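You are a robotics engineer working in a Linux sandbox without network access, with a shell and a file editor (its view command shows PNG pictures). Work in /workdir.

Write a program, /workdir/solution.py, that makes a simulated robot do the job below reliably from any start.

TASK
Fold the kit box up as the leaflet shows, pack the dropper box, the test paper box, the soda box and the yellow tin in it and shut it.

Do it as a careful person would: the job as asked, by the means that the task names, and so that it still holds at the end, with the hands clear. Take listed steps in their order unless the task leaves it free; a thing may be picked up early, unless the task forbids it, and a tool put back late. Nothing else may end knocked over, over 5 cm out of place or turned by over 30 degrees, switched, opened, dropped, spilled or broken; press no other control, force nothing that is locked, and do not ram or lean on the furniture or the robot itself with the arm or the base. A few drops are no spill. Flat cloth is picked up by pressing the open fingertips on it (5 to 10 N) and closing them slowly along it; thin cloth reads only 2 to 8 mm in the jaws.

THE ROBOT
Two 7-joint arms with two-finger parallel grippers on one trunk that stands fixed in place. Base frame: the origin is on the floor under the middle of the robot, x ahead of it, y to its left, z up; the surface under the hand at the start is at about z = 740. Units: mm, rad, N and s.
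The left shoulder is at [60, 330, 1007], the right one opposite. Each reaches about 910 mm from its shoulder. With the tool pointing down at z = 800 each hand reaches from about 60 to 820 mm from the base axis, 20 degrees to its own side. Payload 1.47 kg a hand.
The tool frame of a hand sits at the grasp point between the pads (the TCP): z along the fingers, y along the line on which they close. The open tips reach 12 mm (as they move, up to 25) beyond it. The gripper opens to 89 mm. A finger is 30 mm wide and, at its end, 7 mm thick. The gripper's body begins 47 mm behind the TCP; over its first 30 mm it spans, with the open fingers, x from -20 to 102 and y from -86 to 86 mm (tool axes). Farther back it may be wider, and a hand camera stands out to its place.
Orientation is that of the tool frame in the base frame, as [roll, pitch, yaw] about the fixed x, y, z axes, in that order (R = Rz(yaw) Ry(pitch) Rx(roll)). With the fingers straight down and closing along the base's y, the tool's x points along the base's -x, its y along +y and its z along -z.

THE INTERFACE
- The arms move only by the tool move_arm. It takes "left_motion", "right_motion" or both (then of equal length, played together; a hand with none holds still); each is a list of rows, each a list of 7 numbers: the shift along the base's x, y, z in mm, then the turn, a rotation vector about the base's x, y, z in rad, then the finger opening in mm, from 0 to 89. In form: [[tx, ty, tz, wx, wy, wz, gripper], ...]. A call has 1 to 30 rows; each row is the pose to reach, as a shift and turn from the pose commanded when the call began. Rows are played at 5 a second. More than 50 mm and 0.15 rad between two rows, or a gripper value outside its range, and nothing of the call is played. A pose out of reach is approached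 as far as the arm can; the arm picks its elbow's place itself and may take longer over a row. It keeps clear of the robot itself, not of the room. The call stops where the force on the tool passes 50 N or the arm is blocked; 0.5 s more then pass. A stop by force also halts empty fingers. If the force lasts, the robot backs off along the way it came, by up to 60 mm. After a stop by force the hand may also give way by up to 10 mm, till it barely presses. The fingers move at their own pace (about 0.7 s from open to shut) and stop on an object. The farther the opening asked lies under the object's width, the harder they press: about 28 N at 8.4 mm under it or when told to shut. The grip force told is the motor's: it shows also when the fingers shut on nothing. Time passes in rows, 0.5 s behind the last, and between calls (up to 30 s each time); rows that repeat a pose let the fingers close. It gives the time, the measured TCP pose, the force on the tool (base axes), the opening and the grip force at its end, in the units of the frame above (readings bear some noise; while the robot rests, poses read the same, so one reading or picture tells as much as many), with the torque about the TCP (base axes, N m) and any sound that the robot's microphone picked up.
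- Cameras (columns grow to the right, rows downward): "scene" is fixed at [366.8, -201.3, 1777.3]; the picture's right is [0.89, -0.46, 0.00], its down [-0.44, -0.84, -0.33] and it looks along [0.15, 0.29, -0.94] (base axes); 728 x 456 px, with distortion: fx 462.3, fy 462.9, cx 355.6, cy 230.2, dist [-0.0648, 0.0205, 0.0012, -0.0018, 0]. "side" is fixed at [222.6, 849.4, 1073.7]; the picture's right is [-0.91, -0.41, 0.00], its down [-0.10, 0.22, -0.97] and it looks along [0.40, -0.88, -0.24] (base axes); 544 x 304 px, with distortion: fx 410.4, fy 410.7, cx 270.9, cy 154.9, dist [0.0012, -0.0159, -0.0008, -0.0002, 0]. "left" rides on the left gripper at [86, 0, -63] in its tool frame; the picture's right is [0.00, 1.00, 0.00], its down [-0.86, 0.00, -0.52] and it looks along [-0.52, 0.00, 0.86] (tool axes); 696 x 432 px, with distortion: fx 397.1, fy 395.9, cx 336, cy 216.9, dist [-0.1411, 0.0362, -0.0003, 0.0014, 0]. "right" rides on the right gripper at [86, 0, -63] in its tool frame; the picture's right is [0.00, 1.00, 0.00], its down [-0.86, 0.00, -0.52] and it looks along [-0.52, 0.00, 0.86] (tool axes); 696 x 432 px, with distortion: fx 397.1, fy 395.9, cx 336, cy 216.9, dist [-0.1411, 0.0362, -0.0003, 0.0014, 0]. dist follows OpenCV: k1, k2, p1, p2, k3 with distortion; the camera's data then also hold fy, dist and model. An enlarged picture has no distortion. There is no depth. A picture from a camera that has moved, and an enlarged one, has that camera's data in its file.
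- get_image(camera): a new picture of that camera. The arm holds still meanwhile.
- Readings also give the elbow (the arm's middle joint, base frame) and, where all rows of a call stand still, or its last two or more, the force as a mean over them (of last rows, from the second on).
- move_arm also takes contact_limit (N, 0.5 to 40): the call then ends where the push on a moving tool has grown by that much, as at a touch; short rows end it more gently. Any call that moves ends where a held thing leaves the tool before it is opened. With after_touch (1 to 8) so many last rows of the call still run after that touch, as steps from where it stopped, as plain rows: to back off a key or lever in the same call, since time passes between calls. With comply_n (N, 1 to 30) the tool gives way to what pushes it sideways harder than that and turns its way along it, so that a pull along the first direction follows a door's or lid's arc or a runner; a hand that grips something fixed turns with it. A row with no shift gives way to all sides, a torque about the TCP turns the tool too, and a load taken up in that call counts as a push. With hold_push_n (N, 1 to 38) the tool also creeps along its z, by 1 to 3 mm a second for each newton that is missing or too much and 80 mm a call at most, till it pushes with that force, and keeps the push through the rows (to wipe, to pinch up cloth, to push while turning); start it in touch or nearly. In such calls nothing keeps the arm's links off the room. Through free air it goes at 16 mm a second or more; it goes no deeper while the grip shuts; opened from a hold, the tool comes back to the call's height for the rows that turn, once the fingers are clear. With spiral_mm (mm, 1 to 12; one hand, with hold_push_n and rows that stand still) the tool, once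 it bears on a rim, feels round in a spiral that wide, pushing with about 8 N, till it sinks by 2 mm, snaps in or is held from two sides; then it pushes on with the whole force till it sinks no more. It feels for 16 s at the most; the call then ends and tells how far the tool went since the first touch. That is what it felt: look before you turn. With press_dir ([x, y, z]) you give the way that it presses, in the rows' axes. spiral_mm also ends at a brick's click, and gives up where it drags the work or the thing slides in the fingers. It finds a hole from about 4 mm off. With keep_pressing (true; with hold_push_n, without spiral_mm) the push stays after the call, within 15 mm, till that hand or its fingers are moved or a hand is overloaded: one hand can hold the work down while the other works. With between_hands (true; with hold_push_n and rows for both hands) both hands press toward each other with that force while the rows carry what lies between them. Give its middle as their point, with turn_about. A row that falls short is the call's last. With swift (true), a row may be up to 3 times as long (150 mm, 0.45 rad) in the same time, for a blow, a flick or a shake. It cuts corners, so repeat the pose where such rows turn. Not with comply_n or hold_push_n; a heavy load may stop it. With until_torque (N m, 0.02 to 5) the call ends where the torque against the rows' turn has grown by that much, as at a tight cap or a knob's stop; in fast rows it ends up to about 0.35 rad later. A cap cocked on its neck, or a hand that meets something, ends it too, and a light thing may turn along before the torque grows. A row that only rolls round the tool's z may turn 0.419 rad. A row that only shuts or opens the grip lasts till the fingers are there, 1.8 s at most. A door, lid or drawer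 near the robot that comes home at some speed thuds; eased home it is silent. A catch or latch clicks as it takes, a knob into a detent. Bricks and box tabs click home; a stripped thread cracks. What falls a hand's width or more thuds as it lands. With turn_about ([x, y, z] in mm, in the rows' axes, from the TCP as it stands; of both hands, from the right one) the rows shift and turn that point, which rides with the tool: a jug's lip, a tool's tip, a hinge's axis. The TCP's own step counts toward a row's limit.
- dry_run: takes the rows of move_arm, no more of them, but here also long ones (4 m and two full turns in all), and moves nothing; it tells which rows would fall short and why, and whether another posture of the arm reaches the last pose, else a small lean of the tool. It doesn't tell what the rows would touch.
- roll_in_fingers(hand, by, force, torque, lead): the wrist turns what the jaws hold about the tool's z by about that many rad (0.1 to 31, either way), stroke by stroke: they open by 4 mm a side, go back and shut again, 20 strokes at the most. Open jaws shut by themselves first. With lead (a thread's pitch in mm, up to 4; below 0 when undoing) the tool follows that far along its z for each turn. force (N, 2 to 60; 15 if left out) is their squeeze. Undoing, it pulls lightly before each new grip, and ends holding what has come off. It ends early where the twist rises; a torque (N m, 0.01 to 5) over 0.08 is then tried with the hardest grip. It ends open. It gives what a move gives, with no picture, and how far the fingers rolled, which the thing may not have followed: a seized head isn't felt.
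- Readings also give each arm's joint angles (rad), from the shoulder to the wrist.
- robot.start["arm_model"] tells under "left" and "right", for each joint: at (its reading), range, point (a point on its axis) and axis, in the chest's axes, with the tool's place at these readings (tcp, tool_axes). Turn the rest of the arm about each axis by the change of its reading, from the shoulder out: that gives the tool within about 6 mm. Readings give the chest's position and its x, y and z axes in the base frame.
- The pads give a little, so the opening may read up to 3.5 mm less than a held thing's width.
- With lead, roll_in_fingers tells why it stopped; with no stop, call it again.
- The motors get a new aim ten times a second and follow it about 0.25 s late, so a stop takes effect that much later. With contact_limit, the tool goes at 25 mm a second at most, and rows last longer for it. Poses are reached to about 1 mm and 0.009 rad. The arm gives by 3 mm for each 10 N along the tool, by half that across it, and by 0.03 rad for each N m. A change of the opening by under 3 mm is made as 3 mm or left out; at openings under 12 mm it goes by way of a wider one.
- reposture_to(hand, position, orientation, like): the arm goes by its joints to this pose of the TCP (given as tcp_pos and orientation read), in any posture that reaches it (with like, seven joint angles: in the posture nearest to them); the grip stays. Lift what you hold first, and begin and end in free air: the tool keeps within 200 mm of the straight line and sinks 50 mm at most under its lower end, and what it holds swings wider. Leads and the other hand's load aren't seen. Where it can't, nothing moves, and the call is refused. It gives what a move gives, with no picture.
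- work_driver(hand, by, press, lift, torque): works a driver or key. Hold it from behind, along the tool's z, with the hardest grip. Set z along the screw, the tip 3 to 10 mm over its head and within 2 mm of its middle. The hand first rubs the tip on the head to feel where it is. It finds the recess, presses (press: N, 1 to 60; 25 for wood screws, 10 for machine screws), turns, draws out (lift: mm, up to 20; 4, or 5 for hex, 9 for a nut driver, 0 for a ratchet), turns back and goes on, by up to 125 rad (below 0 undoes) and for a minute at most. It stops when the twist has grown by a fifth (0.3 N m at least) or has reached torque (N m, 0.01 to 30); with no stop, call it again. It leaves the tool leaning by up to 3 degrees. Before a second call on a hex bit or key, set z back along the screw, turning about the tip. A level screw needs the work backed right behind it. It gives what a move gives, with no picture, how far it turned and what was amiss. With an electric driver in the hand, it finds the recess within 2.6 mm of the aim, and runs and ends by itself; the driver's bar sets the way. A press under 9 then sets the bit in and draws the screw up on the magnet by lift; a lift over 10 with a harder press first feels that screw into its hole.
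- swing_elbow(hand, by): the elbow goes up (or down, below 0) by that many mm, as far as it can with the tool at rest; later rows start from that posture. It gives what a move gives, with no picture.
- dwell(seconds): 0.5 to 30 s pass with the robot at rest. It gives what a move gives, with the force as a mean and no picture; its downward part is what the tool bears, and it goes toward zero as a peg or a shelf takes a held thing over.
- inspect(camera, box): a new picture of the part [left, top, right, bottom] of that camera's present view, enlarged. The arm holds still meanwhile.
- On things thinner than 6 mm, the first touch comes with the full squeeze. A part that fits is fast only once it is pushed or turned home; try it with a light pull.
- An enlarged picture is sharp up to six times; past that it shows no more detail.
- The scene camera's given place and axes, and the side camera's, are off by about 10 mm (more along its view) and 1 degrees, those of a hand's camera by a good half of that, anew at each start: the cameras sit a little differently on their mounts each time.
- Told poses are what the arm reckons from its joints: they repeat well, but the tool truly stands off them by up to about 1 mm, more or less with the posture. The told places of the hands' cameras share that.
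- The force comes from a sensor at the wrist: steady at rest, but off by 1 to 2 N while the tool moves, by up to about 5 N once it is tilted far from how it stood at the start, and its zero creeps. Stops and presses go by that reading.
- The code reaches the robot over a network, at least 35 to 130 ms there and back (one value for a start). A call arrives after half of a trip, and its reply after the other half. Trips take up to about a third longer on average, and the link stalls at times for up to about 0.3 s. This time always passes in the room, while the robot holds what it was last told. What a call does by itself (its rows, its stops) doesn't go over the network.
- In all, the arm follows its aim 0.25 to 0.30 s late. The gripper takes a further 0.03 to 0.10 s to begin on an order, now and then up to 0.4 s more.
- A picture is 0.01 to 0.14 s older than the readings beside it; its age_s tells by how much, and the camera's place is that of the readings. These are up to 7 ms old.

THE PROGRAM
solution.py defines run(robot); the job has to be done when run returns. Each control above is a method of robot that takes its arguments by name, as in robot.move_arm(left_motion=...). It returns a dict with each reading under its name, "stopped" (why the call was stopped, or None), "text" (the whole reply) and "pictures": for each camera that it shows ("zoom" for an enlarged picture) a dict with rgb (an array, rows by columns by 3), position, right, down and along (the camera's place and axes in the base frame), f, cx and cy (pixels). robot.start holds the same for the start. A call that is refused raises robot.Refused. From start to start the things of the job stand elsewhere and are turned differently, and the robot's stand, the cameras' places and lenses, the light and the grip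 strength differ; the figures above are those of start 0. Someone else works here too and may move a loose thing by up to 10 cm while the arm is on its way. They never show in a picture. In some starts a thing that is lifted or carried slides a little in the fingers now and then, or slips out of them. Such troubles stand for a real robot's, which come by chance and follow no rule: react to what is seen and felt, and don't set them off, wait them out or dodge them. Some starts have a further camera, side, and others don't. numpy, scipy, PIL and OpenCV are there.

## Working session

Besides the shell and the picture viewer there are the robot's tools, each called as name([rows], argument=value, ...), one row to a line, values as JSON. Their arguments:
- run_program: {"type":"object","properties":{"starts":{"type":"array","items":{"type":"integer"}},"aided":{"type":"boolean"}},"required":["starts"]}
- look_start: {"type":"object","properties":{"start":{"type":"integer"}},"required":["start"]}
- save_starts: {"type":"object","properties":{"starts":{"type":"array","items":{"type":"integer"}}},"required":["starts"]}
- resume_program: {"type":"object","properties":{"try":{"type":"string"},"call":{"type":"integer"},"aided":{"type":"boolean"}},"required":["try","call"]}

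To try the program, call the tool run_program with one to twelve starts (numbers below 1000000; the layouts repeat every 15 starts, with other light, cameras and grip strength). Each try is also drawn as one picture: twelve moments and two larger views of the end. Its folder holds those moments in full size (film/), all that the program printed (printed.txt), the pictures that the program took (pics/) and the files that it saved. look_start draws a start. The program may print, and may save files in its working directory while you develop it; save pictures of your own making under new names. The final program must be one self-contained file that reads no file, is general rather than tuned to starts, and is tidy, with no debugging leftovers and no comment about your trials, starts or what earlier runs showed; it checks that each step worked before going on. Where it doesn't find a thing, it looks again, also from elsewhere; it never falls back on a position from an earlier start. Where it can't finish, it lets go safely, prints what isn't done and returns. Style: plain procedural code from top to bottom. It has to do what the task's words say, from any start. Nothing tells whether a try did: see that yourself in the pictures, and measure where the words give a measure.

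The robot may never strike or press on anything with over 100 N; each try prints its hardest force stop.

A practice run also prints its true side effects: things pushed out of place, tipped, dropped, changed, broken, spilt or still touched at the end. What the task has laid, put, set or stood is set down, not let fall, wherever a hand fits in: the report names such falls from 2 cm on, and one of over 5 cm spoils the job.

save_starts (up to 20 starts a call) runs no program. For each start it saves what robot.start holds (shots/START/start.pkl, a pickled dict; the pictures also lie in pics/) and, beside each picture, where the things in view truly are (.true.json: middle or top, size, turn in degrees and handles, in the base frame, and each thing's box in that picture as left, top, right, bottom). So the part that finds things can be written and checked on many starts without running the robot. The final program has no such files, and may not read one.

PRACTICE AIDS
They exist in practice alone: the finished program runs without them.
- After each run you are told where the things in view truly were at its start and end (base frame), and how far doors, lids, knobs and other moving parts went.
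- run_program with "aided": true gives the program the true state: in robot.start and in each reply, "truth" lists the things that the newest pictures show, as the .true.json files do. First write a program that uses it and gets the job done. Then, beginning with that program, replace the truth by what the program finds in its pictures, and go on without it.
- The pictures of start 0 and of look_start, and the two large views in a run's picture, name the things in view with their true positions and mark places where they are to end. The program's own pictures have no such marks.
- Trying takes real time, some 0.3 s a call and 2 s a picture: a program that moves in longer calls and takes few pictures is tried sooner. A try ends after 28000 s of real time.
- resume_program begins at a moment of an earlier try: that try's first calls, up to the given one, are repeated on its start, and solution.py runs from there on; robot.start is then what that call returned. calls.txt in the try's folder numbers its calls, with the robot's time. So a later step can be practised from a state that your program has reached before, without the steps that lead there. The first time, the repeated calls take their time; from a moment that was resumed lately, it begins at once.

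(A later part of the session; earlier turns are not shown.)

```bash
cd /workdir/dev; cat items.py fold.py
```

```text
# The things to pack

# Size in mm; hue, its tolerance (degrees) and the least saturation in the plane of log(r/g) and log(b/g).
ITEMS = {'dropper box': ((85, 30, 20), 133, 32, 0.2), 'test paper box': ((60, 36, 19), -43, 22, 0.5),
         'soda box': ((50, 38, 20), -138, 34, 0.2), 'yellow tin': ((46, 46, 19), -80, 14, 0.4)}


def hull(points):
    return cv2.convexHull(np.float32(points))[:, 0]


def middle(outline):
    m = cv2.moments(outline)
    return A(m['m10'], m['m01']) / max(m['m00'], 1e-6)


def solid(size, yaw):
    """Points that span an item at the origin: a tin lying flat, a tin on its rim or a box."""
    tin = np.vstack([lifted(cs(np.arange(0, 360, 15)).T, z) for z in (-1, 1)])
    shape = tin if size[0] == size[1] else tin[:, [0, 2, 1]] if size[0] == size[2] else A(*product((-1, 1), repeat=3))
    c, s = cs(yaw)
    return (shape + (0, 0, 1)) * size / 2 @ A((c, s, 0), (-s, c, 0), (0, 0, 1))


def footprint(size, yaw):
    return hull(solid(size, yaw)[:, :2])


def fit_patch(name, patch, eye):
    """The pose of an item whose outline, as seen from the eye, fits a patch best, and how well it does."""
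    size = A(*ITEMS[name][0])
    doubt = 0.03 if name in S['fallen'] else 0.12
    best = {'score': 0}
    for way_up, size in enumerate([size, size[[0, 2, 1]], size[[1, 2, 0]]]):
        for yaw in range(0, 1 if size[0] == size[1] else 180, 2):
            points = solid(size, yaw)
            shape = hull(eye[:2] + (points[:, :2] + middle(patch) - eye[:2]) * (eye[2] - TABLE - 10) / (eye[2] - TABLE - points[:, 2:]))
            shift = middle(patch) - middle(shape)
            common = cv2.intersectConvexConvex(patch, np.float32(shape + shift))[0]
            score = common / (cv2.contourArea(patch) + cv2.contourArea(shape) - common) - doubt * (way_up > 0)
            if score > best['score']:
                best = dict(score=score, xy=middle(patch) + shift, yaw=yaw, size=size)
    return best


def best_of(items):
    return max(items + [{'score': 0}], key=lambda item: item['score'])


def sighting(picture, name, area, cell):
    """An item's likeliest pose. Glare pales its colour, so patches are also grown from their strong parts."""
    _, hue, tolerance, least = ITEMS[name]
    colour = np.nan_to_num(tint(sample(picture, project(picture, grid(area, cell, 10)))) - S['white'][picture['hand']])
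    strength = abs(colour) * (abs(signed(np.angle(colour, deg=True) - hue)) < tolerance) / least
    gap = np.ones((int(5 / cell),) * 2, np.uint8)
    found = []
    for thinnest, level in product([gap] * (name == 'yellow tin') + [gap[:2, :2]], (1, 0.65, 0.4, 1.5)):
        mask = cv2.morphologyEx(np.uint8(strength > level), cv2.MORPH_OPEN, thinnest)
        labels = cv2.connectedComponents(cv2.dilate(mask, gap))[1] * mask
        for k in np.flatnonzero(np.bincount(labels[strength > 1], minlength=1)[1:] * cell ** 2 > 80) + 1:
            patch = hull((np.argwhere(labels == k) - 0.5) * cell + (area[0], area[2]))
            if 600 < cv2.contourArea(patch) < 9000:
                found.append(fit_patch(name, patch, camera(picture)[0]))
        if best_of(found)['score'] > 0.92:
            break
    return best_of(found)


# Folding

# Where a hand holds the box down: the hand, v, the height there, heading, lean, push.
HOLDS = {'floor rear': ('L', 35, 3, 90, 0.5, 27), 'floor front': ('F', -35, 3, -90, -0.5, 27),
         'lid': ('F', 175, 3, -90, -0.5, 27), 'front wall': ('F', -77, 49, 0, -0.7, 22)}
GAP = 52


def feel_down(hand, depth, limit=2.5):
    return move({hand: [shifted(hand, A(0, 0, -depth))]}, step=1.5, contact_limit=limit)


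def press(paths, push, **options):
    move(paths, hold_push_n=push, keep_pressing=True, press_dir=DOWN, **options)


def release(height=HIGH):
    """Ends the hold the way the arm has given, so that the card isn't drawn along."""
    if S['holding']:
        role, *_, push = HOLDS[S['holding']]
        hand, S['holding'] = S[role], None
        given = (measured(hand) - S['aim'][hand])[:2]
        move({hand: [shifted(hand, A(*given, 0.75 * push + up)) for up in (0, min(height, 20))]}, step=7, rest=2)
        rebase(hand)
        rise(hand, height)


def hold(spot):
    """Holds the box down. The arm gives outward as it presses, so it is drawn in by as much."""
    if S['holding'] == spot:
        return
    release()
    role, v, z, heading, lean, push = HOLDS[spot]
    hand = S[role]
    check([from_end('L', 270) if role == 'F' else from_end('F', -150)])
    move({hand: [at(0, v, height, heading, (0, lean)) for height in (130, z + 15)]}, rest=1)
    if not feel_down(hand, 16) or abs(tip(hand)[2] - z - 6) > 5:
        raise Trouble('the %s is not where it should be' % spot)
    S['holding'] = spot
    inward = 0.16 * push * unit(shoulder(hand) - S['aim'][hand][:2])
    for share in (0.5, 1):
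        press({hand: [shifted(hand, A(*inward, 0))]}, share * push, step=1.5, rest=2)
    D.log('hold ' + spot, hand)


def brace(d, amount=4, share=1):
    """Shifts the holding hand until it pulls the card along d with so many newtons. Over a third of its push, the card slides."""
    role, *_, push = HOLDS[S['holding']]
    shift = way(*(force(S[role])[:2] + amount * d) / 1.3)
    press({S[role]: [shifted(S[role], shift)]}, share * push, step=2.5, rest=3)
    D.log('braced', S[role])


def steer(spot):
    """Slides the held box back where a spot of it has crept from its place. Tells whether it had to."""
    lack = frame(S['pose'])[:2] @ (in_base(spot, S['goal']) - in_base(spot, S['pose']))
    if -5 < lack[0] < 8 and abs(lack[1]) < 20:
        return False
    brace(unit(lack), 6 + 1.3 * min(np.linalg.norm(lack), 50), 0.6)
    S['pose'] = S['pose'] + way(*unit(lack) * min(np.linalg.norm(lack), 50))
    brace(np.zeros(2))
    return True


def drag(goal):
    """Slides the flat blank under the fingertips of both hands. It lags behind them, so they go farther."""
    pose, spots, paths = S['pose'], {}, {}
    for role, heading, choices in (('F', -60, (-165, -110, -50)), ('L', 60, (315, 270, 220, 170))):
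        choices = [A(u, v, 0) for v in choices for u in (0, 40)]
        spot = next((p for p in choices if read(S['from rim'], in_base(p, pose)) > 30), choices[-1])
        spots[S[role]] = spot
        paths[S[role]] = [at(*spot[:2], z, heading, (0, heading / 300)) for z in (150, 16)]
    move(paths, rest=1)
    for hand in spots:
        if not feel_down(hand, 18):
            raise Trouble('the blank is not felt')
    press({hand: [S['aim'][hand]] for hand in spots}, 7, rest=3)
    for hand, spot in spots.items():
        shift = 1.2 * (in_base(spot, goal) - in_base(spot, pose))
        paths[hand] = [shifted(hand, shift + 4 * unit(shift) - (2, 0, 0))]
        paths[hand][0][3] += goal[2] - pose[2]
    press(paths, 7, step=8, rest=2)
    move({hand: [shifted(hand, A(0, 0, 60))] for hand in spots}, step=15, rest=2)
    for hand in spots:
        rebase(hand)


def arrange():
    """Sets aside what lies in the blank's way, slides the blank to its goal and holds it there."""
    release()
    take_stock()
    goal = A(*S['goal'][:2], S['pose'][2] + signed(S['goal'][2] - S['pose'][2]))
    D.say('arrange', S['pose'], goal)
    if make_room(goal):
        if (abs(goal - S['pose']) > (6, 8, 2)).any():
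            return drag(goal)
        hold('floor rear')
        check([from_end('F', -150)])
        return (abs(goal - S['pose']) < (15, 15, 4)).all()


def finger(hinge, d, s, z, heading):
    """The open hand, tilted outward, with the pad's edge of its outer finger s out from a hinge."""
    c, n = cs(11 if d[0] < 0 else 6)
    return at(*(hinge + d * (s - GAP / 2 * c)), z + GAP / 2 * n, heading, d * n / c, GAP)


def finger_place(hand, hinge, d):
    return A((tip(hand)[:2] - hinge) @ d, tip(hand)[2]) + GAP / 2 * cs(-11 if d[0] < 0 else -6)


def lift_edge(hand, hinge, d, length, heading, push):
    """Pushes the pad against a flat panel's edge and takes it up. Gives the hinge as felt, and the finger's lowest level."""
    pose = lambda s, z: finger(hinge, d, s, z, heading)
    move({hand: [pose(length + 6, HIGH), pose(length + 6, 7)]}, rest=2)
    feel_down(hand, 10, 2)
    low = finger_place(hand, hinge, d)[1]
    if low > 2.6:
        raise Trouble('the finger lands on something beside the card')
    sink = 0.7 + 2.2 * max(d[0], 0)
    move({hand: [pose(length + 6, low - 0.7), pose(length + 1, low - 0.7), pose(length - 6, low - sink)]}, step=3, rest=1)
    for arc, slope in (((0, 0, 0), 0), ((8, 20, 32), 12), ((40, 48), 36)):
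        path = [pose(length * c - 6, low + length * s - sink + 0.7 * (s > 0)) for c, s in cs(arc).T]
        move({hand: path}, rest=1, hold_push_n=push, keep_pressing=True, press_dir=(-way(*d * cs(slope)[0], cs(slope)[1])).tolist())
        if slope == 0:
            felt = finger_place(hand, hinge, d)[0] - length
        D.lift(arc[-1], low, finger_place(hand, hinge, d), force(hand))
    move({hand: [shifted(hand, way(*-d * 0.33, 0.12) * length)]}, step=3, rest=2)
    D.log('further', hand)
    move({hand: [shifted(hand, way(*d * 55))]}, step=12, rest=1)
    rebase(hand)
    D.show('lifted')
    return hinge + d * np.clip(felt, -3, 3), low


def fold_over(hand, hinge, d, length, heading, start, end, push):
    """Gets a finger behind a panel, raising it first if it lies flat, and folds it to an angle. Gives the hinge."""
    def behind(a, out=0, up=0):
        c, s = cs(a)
        if a < 90:
            return finger(hinge, d, length * c + 1.5 * s - np.interp(a, (40, 80), (4, 0)) + out, max(length * s - 12, low + 0.5) + up, heading)
        return finger(hinge, d, (length - 10) * c + 1.5 * s, 1.5 + (length - 10) * s - 1.5 * c, heading)
    low, first = 2.5, max(start - 25, 14)
    if start < 12:
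        hinge, low = lift_edge(hand, hinge, d, length, heading, push)
    move({hand: [behind(first, 14, 27 if start < 12 else 80), behind(first, 14, 6), behind(first, 14)]}, step=15, rest=1)
    move({hand: [behind(a) for a in np.linspace(first, end, 14)]}, step=6, rest=1)
    rebase(hand)
    move({hand: [behind(end)]}, step=3, rest=2)
    D.log('over', hand)
    return hinge


def fold_panel(name, end, seconds, enough):
    """Folds a side, a wing or the flap so far past upright that it springs back to about upright."""
    _, hinge, d, outline = PANELS[name]
    length = ((outline - hinge[:2]) @ d[:2]).max()
    role, spot, v = ('F', 'floor rear', -35) if name[0] == 'side' else ('L', 'lid', 245)
    hand, hinge, d = S[role], A(hinge[0], v) if d[0] else hinge[:2], d[:2]
    heading = np.sign(v) * 90 * abs(d[0])
    hold(spot)
    check([from_end(role, -150 if role == 'F' else 290)], name)
    if S['angle'][name] >= enough:
        return True
    if d[0] and steer(A(*hinge, 0)):
        check([from_end(role, -150 if role == 'F' else 290)])
    brace(d, 4 if d[0] < 0 else 6)
    hinge = fold_over(hand, hinge, d, length, heading, S['angle'][name], end, 8 if d[0] < 0 else 13)
    wait(seconds)
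    path = (-4, length - 10), (10, length - 10), (28, length + 12), (28, HIGH)
    move({hand: [finger(hinge, d, s, z, heading) for s, z in path]}, step=14, rest=1)
    rebase(hand)
    S['angle'][name] = 80


def fold_ear(name):
    """Folds an ear in. A back ear goes further: if it overhung the back wall's crease, it could wedge that wall."""
    role, spot, end, far = ('F', 'floor rear', -1, 152) if name[0] == 'front ear' else ('L', 'floor front', 1, 160)
    hand = S[role]

    def pose(a, z=10, out=0):
        c, s = cs(a)
        u, v = 81.5 - 32 * s + 1.5 * c + np.clip(30 * c, -7, 7) + out, 98 + 32 * c + 1.5 * s
        return at(name[1] * u, end * v, z, 90 * end, (0, 0.2 * end))
    hold(spot)
    check([from_end(role, 150 * end)], name)
    if S['angle'][name] >= 70:
        return True
    move({hand: [pose(0, HIGH, 36), pose(0, 22, 36), pose(0, 10, 28)]})
    move({hand: [pose(a) for a in np.linspace(0, far, 12)]}, step=8, rest=2)
    wait(6)
    move({hand: [pose(a) for a in np.linspace(far, 60, 5)] + [pose(60, HIGH)]}, step=20)
    S['angle'][name] = 85


def raise_front():
    """Stands the inner wall up, pinches it and draws the front wall up by it."""
    hand, hinge, d = S['F'], A(0, -138.3), A(0, -1)
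    hold('floor rear')
    check([from_end('F', -170), from_above(-95, 270)], 'front wall', 'wall top')
    if S['angle']['front wall'] >= 25:
        return True
    brace(d, 2)
    hinge = fold_over(hand, hinge, d, 48.2, 0, 2 * S['angle']['wall top'], 90, 8)
    pose = lambda v, z, opening: at(0, hinge[1] + v, z, 0, opening=opening)
    move({hand: [pose(20, 30, 44), pose(10, 22, 24), pose(0, 20, 6), pose(0, 20, 0)]}, step=4, rest=2)
    D.log('pinch', hand)
    if 1.5 < width(hand) < 6:
        arc = [pose(51.7 * (1 - c), 20 + 47 * s, 0) for c, s in cs(np.linspace(0, 88, 9)).T]
        move({hand: arc + arc[-1:] * 4 + arc[:4:-1]}, step=6, rest=1)
        S['angle'].update({'front wall': 41, 'wall top': 18})
        release()
    move({hand: [shifted(hand, 0, 70)]}, rest=2)
    move({hand: [shifted(hand, A(0, 0, 60))]}, rest=2)
    rebase(hand)


def lock_front():
    """Rolls the inner wall over the ears, pinches it to the front wall and presses its tabs into the slots."""
    hand = S['F']

    def inner(v, z, opening=52, tilt=10):
        c, s = cs(tilt)
        return at(0, v - opening / 2 * c, z - opening / 2 * s, 0, (0, -s / c), opening)
    check([from_end('F', -170), from_above(-95, 270)], 'front wall', 'wall top')
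    if S['angle']['front wall'] >= 80:
        if S['clicks'] < 2:
            hold('front wall')
            wait(2)
            release()
        S['angle'].update(LOCKED)
        S['locked'] = S['clicks'] >= 2
        return S['locked']
    hold('floor rear')
    S['clicks'] = 0
    if S['angle']['wall top'] < 30:
        move({hand: [inner(-170, 130), inner(-165, 64)]})
        move({hand: [inner(*p) for p in ((-125, 68), (-95, 80, 64), (-72, 77, 76), (-61, 64, 76), (-56, 52, 76))]}, step=7, rest=1)
        D.show('rolled')
        move({hand: [inner(-55, 50, opening) for opening in np.linspace(70, 34, 10)]}, rest=2)
    else:
        move({hand: [inner(-110, 150, 60, 42), inner(-105, 72, 60, 42)]})
        move({hand: [inner(*p) for p in ((-75, 80, 60, 42), (-48, 82, 60, 42), (-53, 62, 42, 28), (-55, 50, 34))]}, step=5, turn=4, rest=2)
    D.show('backed')
    move({hand: [inner(-55, 38, 34, 6), inner(-54, 26, 35, 0), inner(-57, 16, 36, -10)]}, step=4, turn=3, rest=1)
    D.log('down', hand); D.show('down')
    for p in ((-64.5, 12, 28.5, -10), (-71, 15.5, 20, -5), (-76, 18, 13, 0), (-82.5, 19, 0, 4)):
        move({hand: [inner(*p)]}, step=2, rest=2)
        D.log('closing', hand); D.show('closing')
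    for _ in range(4):
        if width(hand) < 12.5:
            break
        move({hand: [at(0, -82, 15, 0, (0, 0.17), width(hand) + 4)] * 3 + [at(0, -82, 15, 0, (0, 0.17))]}, turn=4, rest=3)
        move({hand: [at(0, -82, 18, 0, (0, -0.1))]}, turn=3, rest=3)
        D.log('wiggle', hand); D.show('wiggle')
    move({hand: [at(0, -83, 12, 0)]}, step=2, rest=2)
    D.log('seat', hand)
    move({hand: [at(0, -83, z, 0, opening=60) for z in (22, 22, 22, 22, 75)] + [at(0, -77, z, 0, (0, -0.7)) for z in (80, 64)]}, rest=1)
    feel_down(hand, 34, 15)
    D.log('top', hand)
    rebase(hand)
    S['angle'].update(LOCKED)


def raise_back():
    """Pinches the flap and lifts the lid by it until the back wall stands."""
    hand = S['L']

    def pose(a, opening, out=0):
        c, s = cs(a)
        n, t = cs(np.interp(a, (50, 100), (0, 22)))
        return at(0, 86.5 + 211 * c - (20 + out) * t, 1.5 + 211 * s + (20 + out) * n, 0, (-0.5 * t, -t / n), opening)
    if slant() > 10:
        stand_by(hand)
        check([from_above(0, 290)], 'back wall', 'lid')
        if S['angle']['back wall'] >= 26:
            return True
    hold('front wall')
    start = slant()
    move({hand: [pose(start, 60, 70), pose(start, 60), pose(start, 0)]}, step=25, rest=3)
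    D.log('flap', hand)
    if 1.5 < width(hand) < 6:
        S['angle'].update({'back wall': 40, 'flap': 50})
        move({hand: [pose(a, 0) for a in np.linspace(start, 100, 16)]}, step=20, rest=5)
        D.log('up', hand, S['F'])
        D.show('up')
        wait(6)
        start = slant()
        move({hand: [pose(a, 0) for a in np.linspace(100, start, 10)]}, step=20, rest=1)
    move({hand: [pose(start, 80), pose(start, 80), pose(start, 80, 70)]}, step=15, rest=1)
    release()
```

```bash
cd /workdir/runs/045_start71; grep -n "== 15" log.txt; sed -n '/== 15/,$p' log.txt | head -70
```

```text
139:== 15 #402 t=777 packing
== 15 #402 t=777 packing
   #406 [548.   76.6 180.2] sc765 1s | err [-0.2 -0.1  0.2] 
   see dropper box right 92 0.94 [ 502.9 -376. ] err [ 0.9 -0. ] 0
   grip dropper box 29.6 6.0 [-0.  0.] False [-46.1 453.    5.4]
   route 74 [175. 350.] [175.  55.] [-13. -81.]
   DROP dropper box -13 -81 -> [-29.8 -57.5  18. ]
packing: dropped for practice
   #432 [548.   76.6 180.2] sc779 1s | err [-0.2 -0.1  0.2] 
   see dropper box top 0 0.92 [518.4 136.2] err [0.4 2.2] 0
   see dropper box left 356 0.91 [516.3 135.4] err [-1.7  1.4] 0
   see dropper box above 0 0.93 [518.1 135.4] err [0.1 1.4] 0
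   nudge True [-28.7 -58.9  32.6] [ 33.2 -22.4] [85. 20. 30.]
packing: a finger lands beside the dropper box too soon
   #451 [548.   84.6 179.7] sc725 2s | err [-0.4  0.1  0. ] 
   see dropper box top 0 0.92 [518.9 144.6] err [-0.1  1.6] 0
   see dropper box left 356 0.91 [516.6 144.1] err [-2.4  1.1] 0
   see dropper box above 0 0.93 [518.1 144.2] err [-0.9  1.2] 0
   nudge True [-30.  -59.3  32.6] [ 33.2 -22.4] [85. 20. 30.]
   #465 [554.   81.  179.2] sc761 2s | err [-0.6  0.1  0. ] 
   see dropper box top 0 0.93 [526.3 142.7] err [0.3 1.7] -1
   see dropper box left 356 0.9 [524.1 142. ] err [-1.9  1. ] 1
   see dropper box above 0 0.92 [525.6 142.1] err [-0.4  1.1] 1
   nudge True [-29.3 -60.9  32.4] [ 33.9 -21.2] [85. 20. 30.]
packing: a finger lands beside the dropper box too soon
   #484 [554.6  81.  179.2] sc777 1s | err [-0.2  0.1 -0.1] 
   see dropper box top 0 0.92 [526.6 142.7] err [-0.4  1.7] -1
   see dropper box left 356 0.9 [524.3 141.9] err [-2.7  0.9] 1
   see dropper box above 0 0.93 [525.9 142.2] err [-1.1  1.2] 1
   nudge True [-30.3 -60.7  32.7] [ 33.9 -21.2] [85. 20. 30.]
   #498 [560.   78.6 178.4] sc705 2s | err [-0.6  0.1 -0.6] 
   see dropper box top 0 0.92 [532.8 141.4] err [-0.2  1.4] 0
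   see dropper box left 358 0.91 [530.8 140.7] err [-2.2  0.7] 0
   see dropper box above 0 0.94 [532.5 140.9] err [-0.5  0.9] 0
   nudge True [-28.7 -61.7  32.4] [ 33.9 -21.2] [85. 20. 30.]
packing: a finger lands beside the dropper box too soon
   #517 [561.   78.2 178.7] sc770 1s | err [-0.2 -0.1 -0.1] 
   see dropper box top 0 0.93 [533.6 141.2] err [-0.4  2.2] 0
   see dropper box left 358 0.91 [531.3 140.6] err [-2.7  1.6] 0
   see dropper box above 0 0.93 [533.1 140.7] err [-0.9  1.7] 0
   nudge True [-29.4 -62.   32.5] [ 33.9 -21.2] [85. 20. 30.]
   #531 [565.4  76.6 178.3] sc781 1s | err [-0.2  0.5 -0.2] 
   see dropper box top 0 0.93 [538.8 140.7] err [-0.2  1.7] 0
   see dropper box left 0 0.92 [536.7 140.3] err [-2.3  1.3] 0
   see dropper box above 0 0.93 [538.7 140.4] err [-0.3  1.4] 0
   nudge True [-27.8 -62.5  32.5] [ 20.  -34.6] [85. 20. 30.]
packing: a finger lands beside the dropper box too soon
   #550 [565.   76.6 178.2] sc742 1s | err [-0.6  0.5 -0.3] back wa=37
   see dropper box top 0 0.92 [538.6 140.9] err [-0.4  1.9] 0
   see dropper box left 0 0.92 [536.9 140.5] err [-2.1  1.5] 0
   see dropper box above 0 0.93 [538.3 140.5] err [-0.7  1.5] 0
   nudge True [-30.1 -63.4  32.5] [ 20.  -34.6] [85. 20. 30.]
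   #566 [568.   75.2 178.1] sc732 1s | err [-0.2  0.7  0. ] 
   see dropper box top 0 0.93 [541.8 140.8] err [-0.2  1.8] 0
   see dropper box left 0 0.93 [540. 140.] err [-2.  1.] 0
   see dropper box above 0 0.93 [541.7 140.1] err [-0.3  1.1] 0
   nudge True [-28.4 -63.7  32.7] [ 20.  -34.6] [85. 20. 30.]
packing: a finger lands beside the dropper box too soon
   #587 [567.4  75.6 178.1] sc751 1s | err [-0.2  0.3 -0.1] 
   see dropper box top 0 0.93 [541.3 141.2] err [-0.7  2.2] 0
   twisted left [ 1.6 -0.3 -1.6  1.9 -0.3  1.3  1.1]
   untwisted [ 0.1  0.  -0.3  1.9 -0.   1.2  0.9] None [ 538.8  421.  1000.5  419.8    0.    -0.    89. ]
   see dropper box left 0 0.91 [539.5 140. ] err [-2.5  1. ] 0
   see dropper box above 0 0.95 [541.5 140.3] err [-0.5  1.3] 0
   nudge True [-27.8 -63.3  32.4] [ 20.  -34.6] [85. 20. 30.]
   #604 [569.   74.  178.2] sc743 2s | err [-0.4  0.1  0.1] 
   see dropper box top 0 0.93 [543.1 139.4] err [0.1 1.4] 0
   see dropper box left 0 0.91 [540.7 138.8] err [-2.3  0.8] 0
   see dropper box above 0 0.95 [543.2 139.1] err [0.2 1.1] 0
   nudge True [-27.9 -64.4  32.5] [ 20.  -34.6] [85. 20. 30.]
packing: a finger lands beside the dropper box too soon
```

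```bash
cd /workdir/runs/045_start61; sed -n '/== 15/,$p' log.txt | head -90
```

```text
== 15 #374 t=735 packing
   #378 [504.5 -75.8  -0.5] sc570 1s | err [-1.1  0.8 -0.2] 
   see dropper box right 46 0.9 [ 712.  -163.9] err [1.  1.1] 1
   grip dropper box 29.5 6.0 [0. 0.] False [207.6 -86.8   4.4]
   route 74 [-25.  35.]
   #387 stopped: stopped in row 8 (right hand): the held thing left the tool; the commanded pose is now the l[ 31.1 495.6 249. ] F[ 0.2  0.4 -0.1] r[-12.1  26.7  74.3] F[ 0.9 -0.4  0.2]
packing: stopped in row 8 (right hand): the held thing left the tool; the commanded pose is now the measured one
   #395 [504.7 -75.8  -0.4] sc509 1s | err [-0.9  0.8 -0.1] 
   see dropper box right 46 0.75 [ 579.2 -116.9] err [  7.2 -24.9] -48
   see dropper box right 356 0.81 [563.2 -84.4] err [-8.8  7.6] 34
   see dropper box right 78 0.8 [ 581.4 -110.8] err [  9.4 -18.8] -36
   see dropper box right 8 0.76 [550.3 -82.9] err [-21.7   9.1] 52
   see dropper box right 276 0.8 [581.2 -75.6] err [ 9.2 16.4] 20
   see dropper box right 64 0.55 [560.3 -99.9] err [-11.7  -7.9] 38
   see dropper box right 82 0.7 [ 577.5 -110. ] err [  5.5 -18. ] -34
   see dropper box above 0 0.76 [577.5 -84.9] err [5.5 7.1] 20
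   nudge True [73.6 -8.1 71.8] [-39.9  -2.8] [85. 30. 20.]
   grip dropper box 22.9 37.84 [0. 0.] False [73.1 -8.5 41.6]
   park dropper box [ 35.6 688.  -84.   88. ]
   route 104 [183.  -7.]
   put dropper box True [183.8  -6.9  41.3] 37.84 22.3
   #436 [504.7 -75.8  -0.4] sc37 1s | err [-112.7   -3.4    1.3] back wa=34 flap=49
   #436 MISREAD [-112.7   -3.4    1.3]
packing: the box is not seen where it was
   #444 [615.7 -70.8  -1.6] sc1128 4s | err [-1.7  1.5  0. ] 
   #449 [616.5 -71.4  -1.1] sc496 1s | err [-0.9  0.8  0.5] 
   see dropper box top 0 0.93 [684.8 -92.9] err [-1.2  1.1] 1
   see dropper box right 90 0.93 [685.3 -95.3] err [-0.7 -1.3] -1
   see dropper box above 0 0.94 [685.2 -93.5] err [-0.8  0.5] -1
   nudge True [ 69.2 -21.1  40.3] [-33.9  21.2] [85. 20. 30.]
   grip dropper box 83.5 22 [ 0. -0.] False [ 63.  -20.5  20.9]
   park dropper box [207.8 472.  268.  135. ]
   route 215 [-151.  337.]
   put dropper box True [-151.4  336.    20.3] 22 83.5
   #474 [617.5 -71.4  -0.8] sc521 1s | err [-1.3  1.2  0.4] 
   see dropper box left -45 0.88 [475.4 263.9] err [-0.6 -0.1] -2
   grip dropper box 20.0 16.0 [0. 0.] False [-147.1  333.5   16.1]
   route 91 [150. 350.] [150.  55.] [ 82. -34.]
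   #485 stopped: stopped in row 11 (left hand): the held thing left the tool; the commanded pose is now the l[149.1 315.3  91.7] F[0.2 0.3 0.1] r[ -72.4 -349.3  250.6] F[0.3 0.  0.2]
packing: stopped in row 11 (left hand): the held thing left the tool; the commanded pose is now the measured one
   #494 [616.9 -71.4  -0.7] sc505 1s | err [-1.9  1.2  0.5] 
   see dropper box left 44 0.74 [740.2 273.8] err [ 0.2 -2.2] 4
   see dropper box left 342 0.92 [738.8 276.4] err [-1.2  0.4] 0
   grip dropper box 19.6 16.0 [0. 0.] False [117.4 349.1  15.4]
   route 82 [150. 350.] [150.  55.] [-25.  35.]
   put dropper box True [-24.7  35.3  18.4] 16.0 19.6
   #518 [617.3 -71.8  -0.5] sc502 1s | err [-1.9  0.8  0.7] 
   see dropper box top 0 0.94 [592.8 -35.3] err [-1.2  0.7] 1
   see yellow tin left 0 0.91 [730.3 426.5] err [ 0.3 -0.5] -12
   grip yellow tin 45.5 5.0 [0. 0.] False [108.6 498.7   2.3]
   route 71 [150. 350.] [150.  55.] [44. 35.]
   put yellow tin False [44.4 34.6  5.2] 5.0 45.5
   #539 [617.3 -71.8  -0.5] sc478 1s | err [-1.9  0.8  0.7] 
   see dropper box top 0 0.94 [593.1 -35.3] err [-0.9  0.7] 1
   see yellow tin top 0 0.95 [660.7 -37.3] err [-1.3  0.7] -11
   see test paper box left 316 0.95 [529.5 385.4] err [-0.5  0.4] 1
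   grip test paper box 35.6 5.0 [ 0. -0.] False [-92.  456.1   3. ]
   route 71 [150. 350.] [150.  55.] [-33. -22.]
   put test paper box False [-33.  -22.    6.1] 5.0 35.6
   #560 [617.3 -71.8  -0.5] sc484 1s | err [-1.9  0.8  0.7] 
   see dropper box top 0 0.94 [593.2 -35.5] err [-0.8  0.5] 1
   see test paper box top 0 0.97 [583.2 -92.8] err [-0.8  1.2] 1
   see yellow tin top 0 0.95 [660.7 -37.4] err [-1.3  0.6] -11
   see soda box right 70 0.93 [ 734.5 -243.9] err [-0.5  1.1] 1
   grip soda box 38.0 6.0 [0. 0.] False [ 118.3 -171.6    4.3]
   route 74 [ 35. -22.]
   put soda box True [ 35.  -22.    7.4] 6.0 38.0
   #580 [617.7 -71.8  -0.7] sc507 1s | err [-1.5  0.8  0.4] 
   see dropper box top 0 0.94 [593.2 -35.3] err [-0.8  0.7] 1
   see test paper box top 0 0.97 [583.4 -93. ] err [-0.6  1. ] 1
   see soda box top 0 0.97 [650.6 -92.7] err [-1.4  0.3] 0
   see yellow tin top 0 0.95 [661.4 -32.9] err [-0.6  0.1] -10
== 16 #580 t=1149 shutting the lid
   #584 [618.1 -70.2  -0.9] sc268 4s | err [-1.1  2.4  0.3] 
   hold front wall r[ -0.1 -76.5  49.7] F[ 1.   1.9 22. ] w0.0
   #593 46 [618.6 -73.4  -1. ] back wa=90 lid=43
   #594 SHORT right 17.66 [ 0.1 -0.2 -0.1] [ 0.4  0.6 -0.3  1.8  1.   1.  -0.5]
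   #598 68 [618.3 -75.6  -0.5] lid=64
   #604 backed [618.  -75.6  -0.7] lid=67
   #607 tucked [619.  -71.6  -0.7] back wa=85 lid=74 flap=104
   #611 open [618.3 -74.6  -1. ] lid=82 flap=91
   home r[  0.4 -68.1  39.4] F[ 0.3 -0.3  1.5] w72.0 l[-0.1 99.9 27.6] F[-0.3  0.6  0.2] w0.0
   #614 home [618.3 -74.6  -1. ] lid=93 flap=86
   #620 left [618.3 -74.9  -0.8] 
   print 0.9 94.0
The kit box is folded, packed and shut.
   #636 end [618.2 -74.8  -0.8] 
```

```bash
cd /workdir/runs; for d in 04[2-5]_start*; do [ $d = 045_start71 ] && continue; [ -f $d/log.txt ] || continue; awk -v d=$d '/nudge/{print d": "$0; n=3; next} n>0 && /see|grip|too soon|not in/{print "       "substr($0,1,100); n=0}' $d/log.txt; done | head -90
```

```text
042_start0:    nudge True [  3.2 306.8  19.9] [-11.9 -10.7] [85. 30. 20.]
          see dropper box right 12 0.94 [ 529.3 -236.3] err [0.3 0.7] 1
043_start41:    nudge True [61.6 45.8 72.4] [-40.    1.4] [85. 30. 20.]
          see dropper box top 0 0.86 [611.6  20.7] err [ 8.6 -5.3] -7
043_start41:    nudge True [59.7 46.4 70.2] [-40.   0.] [85. 30. 20.]
          see dropper box top 0 0.86 [611.8  20.3] err [ 8.8 -5.7] -6
043_start41:    nudge True [58.6 46.9 68.8] [-40.   0.] [85. 30. 20.]
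          see dropper box top 0 0.86 [612.7  20. ] err [ 8.7 -6. ] -6
043_start41:    nudge True [58.3 46.7 69.1] [-40.   0.] [85. 30. 20.]
          see dropper box top 0 0.86 [613.3  19.9] err [ 9.3 -6.1] -6
043_start41:    nudge True [58.9 46.4 69.5] [-40.   0.] [85. 30. 20.]
          see dropper box top 0 0.86 [613.3  19.9] err [ 9.3 -6.1] -6
043_start41:    nudge True [58.8 45.9 68.7] [-40.   0.] [85. 30. 20.]
          see dropper box top 0 0.86 [614.3  19.7] err [ 9.3 -5.3] -8
043_start41:    nudge True [58.7 46.4 69.4] [-40.    1.4] [85. 30. 20.]
          see dropper box top 0 0.86 [614.6  19.3] err [ 8.6 -5.7] -8
043_start41:    nudge True [58.6 46.2 69.3] [-40.    1.4] [85. 30. 20.]
          see dropper box top 0 0.86 [615.1  18.8] err [ 9.1 -6.2] -8
043_start41:    nudge True [59.2 46.2 69.5] [-40.    1.4] [85. 30. 20.]
          see dropper box top 0 0.86 [615.7  18.8] err [ 9.7 -6.2] -8
043_start41:    nudge True [58.7 46.2 69.1] [-40.    1.4] [85. 30. 20.]
          see dropper box top 0 0.87 [616.   18.3] err [ 9.  -5.7] -8
043_start41:    nudge True [58.7 47.  69.1] [-40.    1.4] [85. 30. 20.]
          see dropper box top 0 0.86 [616.6  17.9] err [ 8.6 -6.1] -8
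043_start41:    nudge True [58.9 46.1 69. ] [-40.    1.4] [85. 30. 20.]
          see dropper box top 0 0.86 [617.3  17.7] err [ 9.3 -6.3] -8
043_start41:    nudge True [58.5 46.1 69. ] [-40.    1.4] [85. 30. 20.]
          see dropper box top 0 0.86 [617.8  17.6] err [ 8.8 -6.4] -8
043_start41:    nudge True [58.3 46.2 68.6] [-40.    1.4] [85. 30. 20.]
          see dropper box top 0 0.86 [618.9  17.4] err [ 8.9 -5.6] -8
043_start41:    nudge True [58.3 46.7 69. ] [-40.    1.4] [85. 30. 20.]
044_start35:    nudge True [93.8 40.1 44. ] [40.   1.4] [46. 19. 46.]
          see dropper box top 0 0.98 [476.2  23. ] err [-0.8  1. ] 1
044_start35:    nudge True [106.9  40.   18. ] [40.  0.] [46. 46. 19.]
          see dropper box top 0 0.98 [476.4  23.3] err [-0.6  1.3] 1
044_start37:    nudge True [-17.4 -59.2  32.1] [ 20.  -34.6] [85. 20. 30.]
          see dropper box top 0 0.93 [415.   99.1] err [-1.   0.1] -1
044_start37:    nudge True [-18.1 -58.4  32.3] [ 20.  -34.6] [85. 20. 30.]
          see dropper box top 0 0.95 [417.9  97. ] err [-1.1 -0. ] -1
044_start37:    nudge True [-16.2 -58.6  32.2] [ 20.  -34.6] [85. 20. 30.]
          see dropper box top 0 0.94 [420.8  95.3] err [-1.2  0.3] 0
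044_start37:    nudge True [-17.5 -58.6  32.4] [ 20.  -34.6] [85. 20. 30.]
          see dropper box top 0 0.94 [423.6  93. ] err [-1.4  0. ] 0
044_start37:    nudge True [-16.8 -58.6  32.2] [ 14.  -24.2] [85. 20. 30.]
          see dropper box top 0 0.95 [425.1  92.3] err [-0.9  0.3] 0
044_start37:    nudge True [-16.4 -58.8  32.3] [ 14.  -24.2] [85. 20. 30.]
          see dropper box top 0 0.94 [427.7  90.8] err [-0.3 -0.2] 0
044_start37:    nudge True [-17.  -58.6  32.4] [ 14.  -24.2] [85. 20. 30.]
          see dropper box top 0 0.94 [430.2  88.6] err [-0.8  0.6] 0
044_start37:    nudge True [-16.4 -58.5  32.2] [ 14.  -24.2] [85. 20. 30.]
          see dropper box top 0 0.95 [433.3  86.2] err [-0.7  0.2] 0
044_start37:    nudge True [-16.1 -58.8  32.4] [ 14.  -24.2] [85. 20. 30.]
          see dropper box top 0 0.95 [435.3  85.3] err [-0.7  0.3] 0
044_start37:    nudge True [-17.1 -59.6  32.2] [ 14.  -24.2] [85. 20. 30.]
          see dropper box top 0 0.95 [437.8  84.1] err [-1.2  0.1] 0
044_start37:    nudge True [-15.8 -59.6  32.3] [ 14.  -24.2] [85. 20. 30.]
          see dropper box top 0 0.95 [440.4  83.9] err [-0.6 -0.1] 0
044_start37:    nudge True [-16.6 -60.   32.2] [ 14.  -24.2] [85. 20. 30.]
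          see dropper box top 0 0.92 [442.7  82.5] err [-1.3  0.5] 0
044_start37:    nudge True [-15.9 -61.1  32.2] [ 14.  -24.2] [85. 20. 30.]
          see dropper box top 0 0.92 [445.2  81.1] err [-0.8  1.1] 0
044_start37:    nudge True [-15.7 -59.9  32.6] [ 14.  -24.2] [85. 20. 30.]
          see dropper box top 0 0.94 [448.   78.6] err [-1.   0.6] 0
044_start37:    nudge True [-16.7 -60.2  32.2] [ 14.  -24.2] [85. 20. 30.]
044_start41:    nudge True [ 93.5 -16.9  85.1] [  5.6 -39.6] [30. 20. 85.]
          see dropper box left 8 0.72 [667.8  17.9] err [-2.2  0.9] -1
044_start41:    nudge True [113.1  47.3  29.6] [39.6 -5.6] [85. 20. 30.]
          see dropper box left 262 0.89 [700.4  12. ] err [ 0.4 -1. ] 1
044_start41:    nudge True [ 51.  -11.3  22.8] [-18.7  20.8] [50. 38. 20.]
          see dropper box top 0 0.95 [532.   35.4] err [ 1.  -0.6] 0
044_start45:    nudge True [44.  23.8 60. ] [-39.1   8.3] [85. 30. 20.]
          grip dropper box 29.5 26.04 [0. 0.] False [44.1 24.6 27.2]
044_start45:    nudge True [ 53.4 -15.3  22.2] [-24.2  14. ] [46. 46. 19.]
          see dropper box top 0 0.97 [471.8  48.7] err [-0.2  0.7] 1
044_start45:    nudge True [46.3 54.4 42.7] [-4.9 15.2] [50. 38. 20.]
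       packing: a finger lands beside the soda box too soon
044_start45:    nudge True [45.5 53.4 42.7] [-4.9 15.2] [50. 38. 20.]
       packing: a finger lands beside the soda box too soon
044_start45:    nudge True [46.  53.7 42.8] [-4.4 15.4] [50. 38. 20.]
       packing: a finger lands beside the soda box too soon
044_start45:    nudge True [46.7 54.4 42.4] [-5.5 15. ] [50. 38. 20.]
       packing: a finger lands beside the soda box too soon
044_start45:    nudge True [47.  55.2 43. ] [-7.7 26.9] [50. 38. 20.]
       packing: a finger lands beside the soda box too soon
044_start45:    nudge True [44.2 24.9 35.1] [-6.9 39.4] [46. 19. 46.]
          see dropper box top 0 0.97 [475.9  42.5] err [-0.1  0.5] 1
044_start45:    nudge True [51.7 68.4 40.4] [-7.7 26.9] [50. 38. 20.]
044_start46:    nudge True [42.2 34.8 42.1] [ -0. -40.] [60. 36. 19.]
          grip test paper box 45.5 8.14 [0. 0.] False [41.7 34.9 10.2]
044_start46:    nudge True [184.8  32.5  38.6] [ 0.6 16. ] [60. 36. 19.]
```

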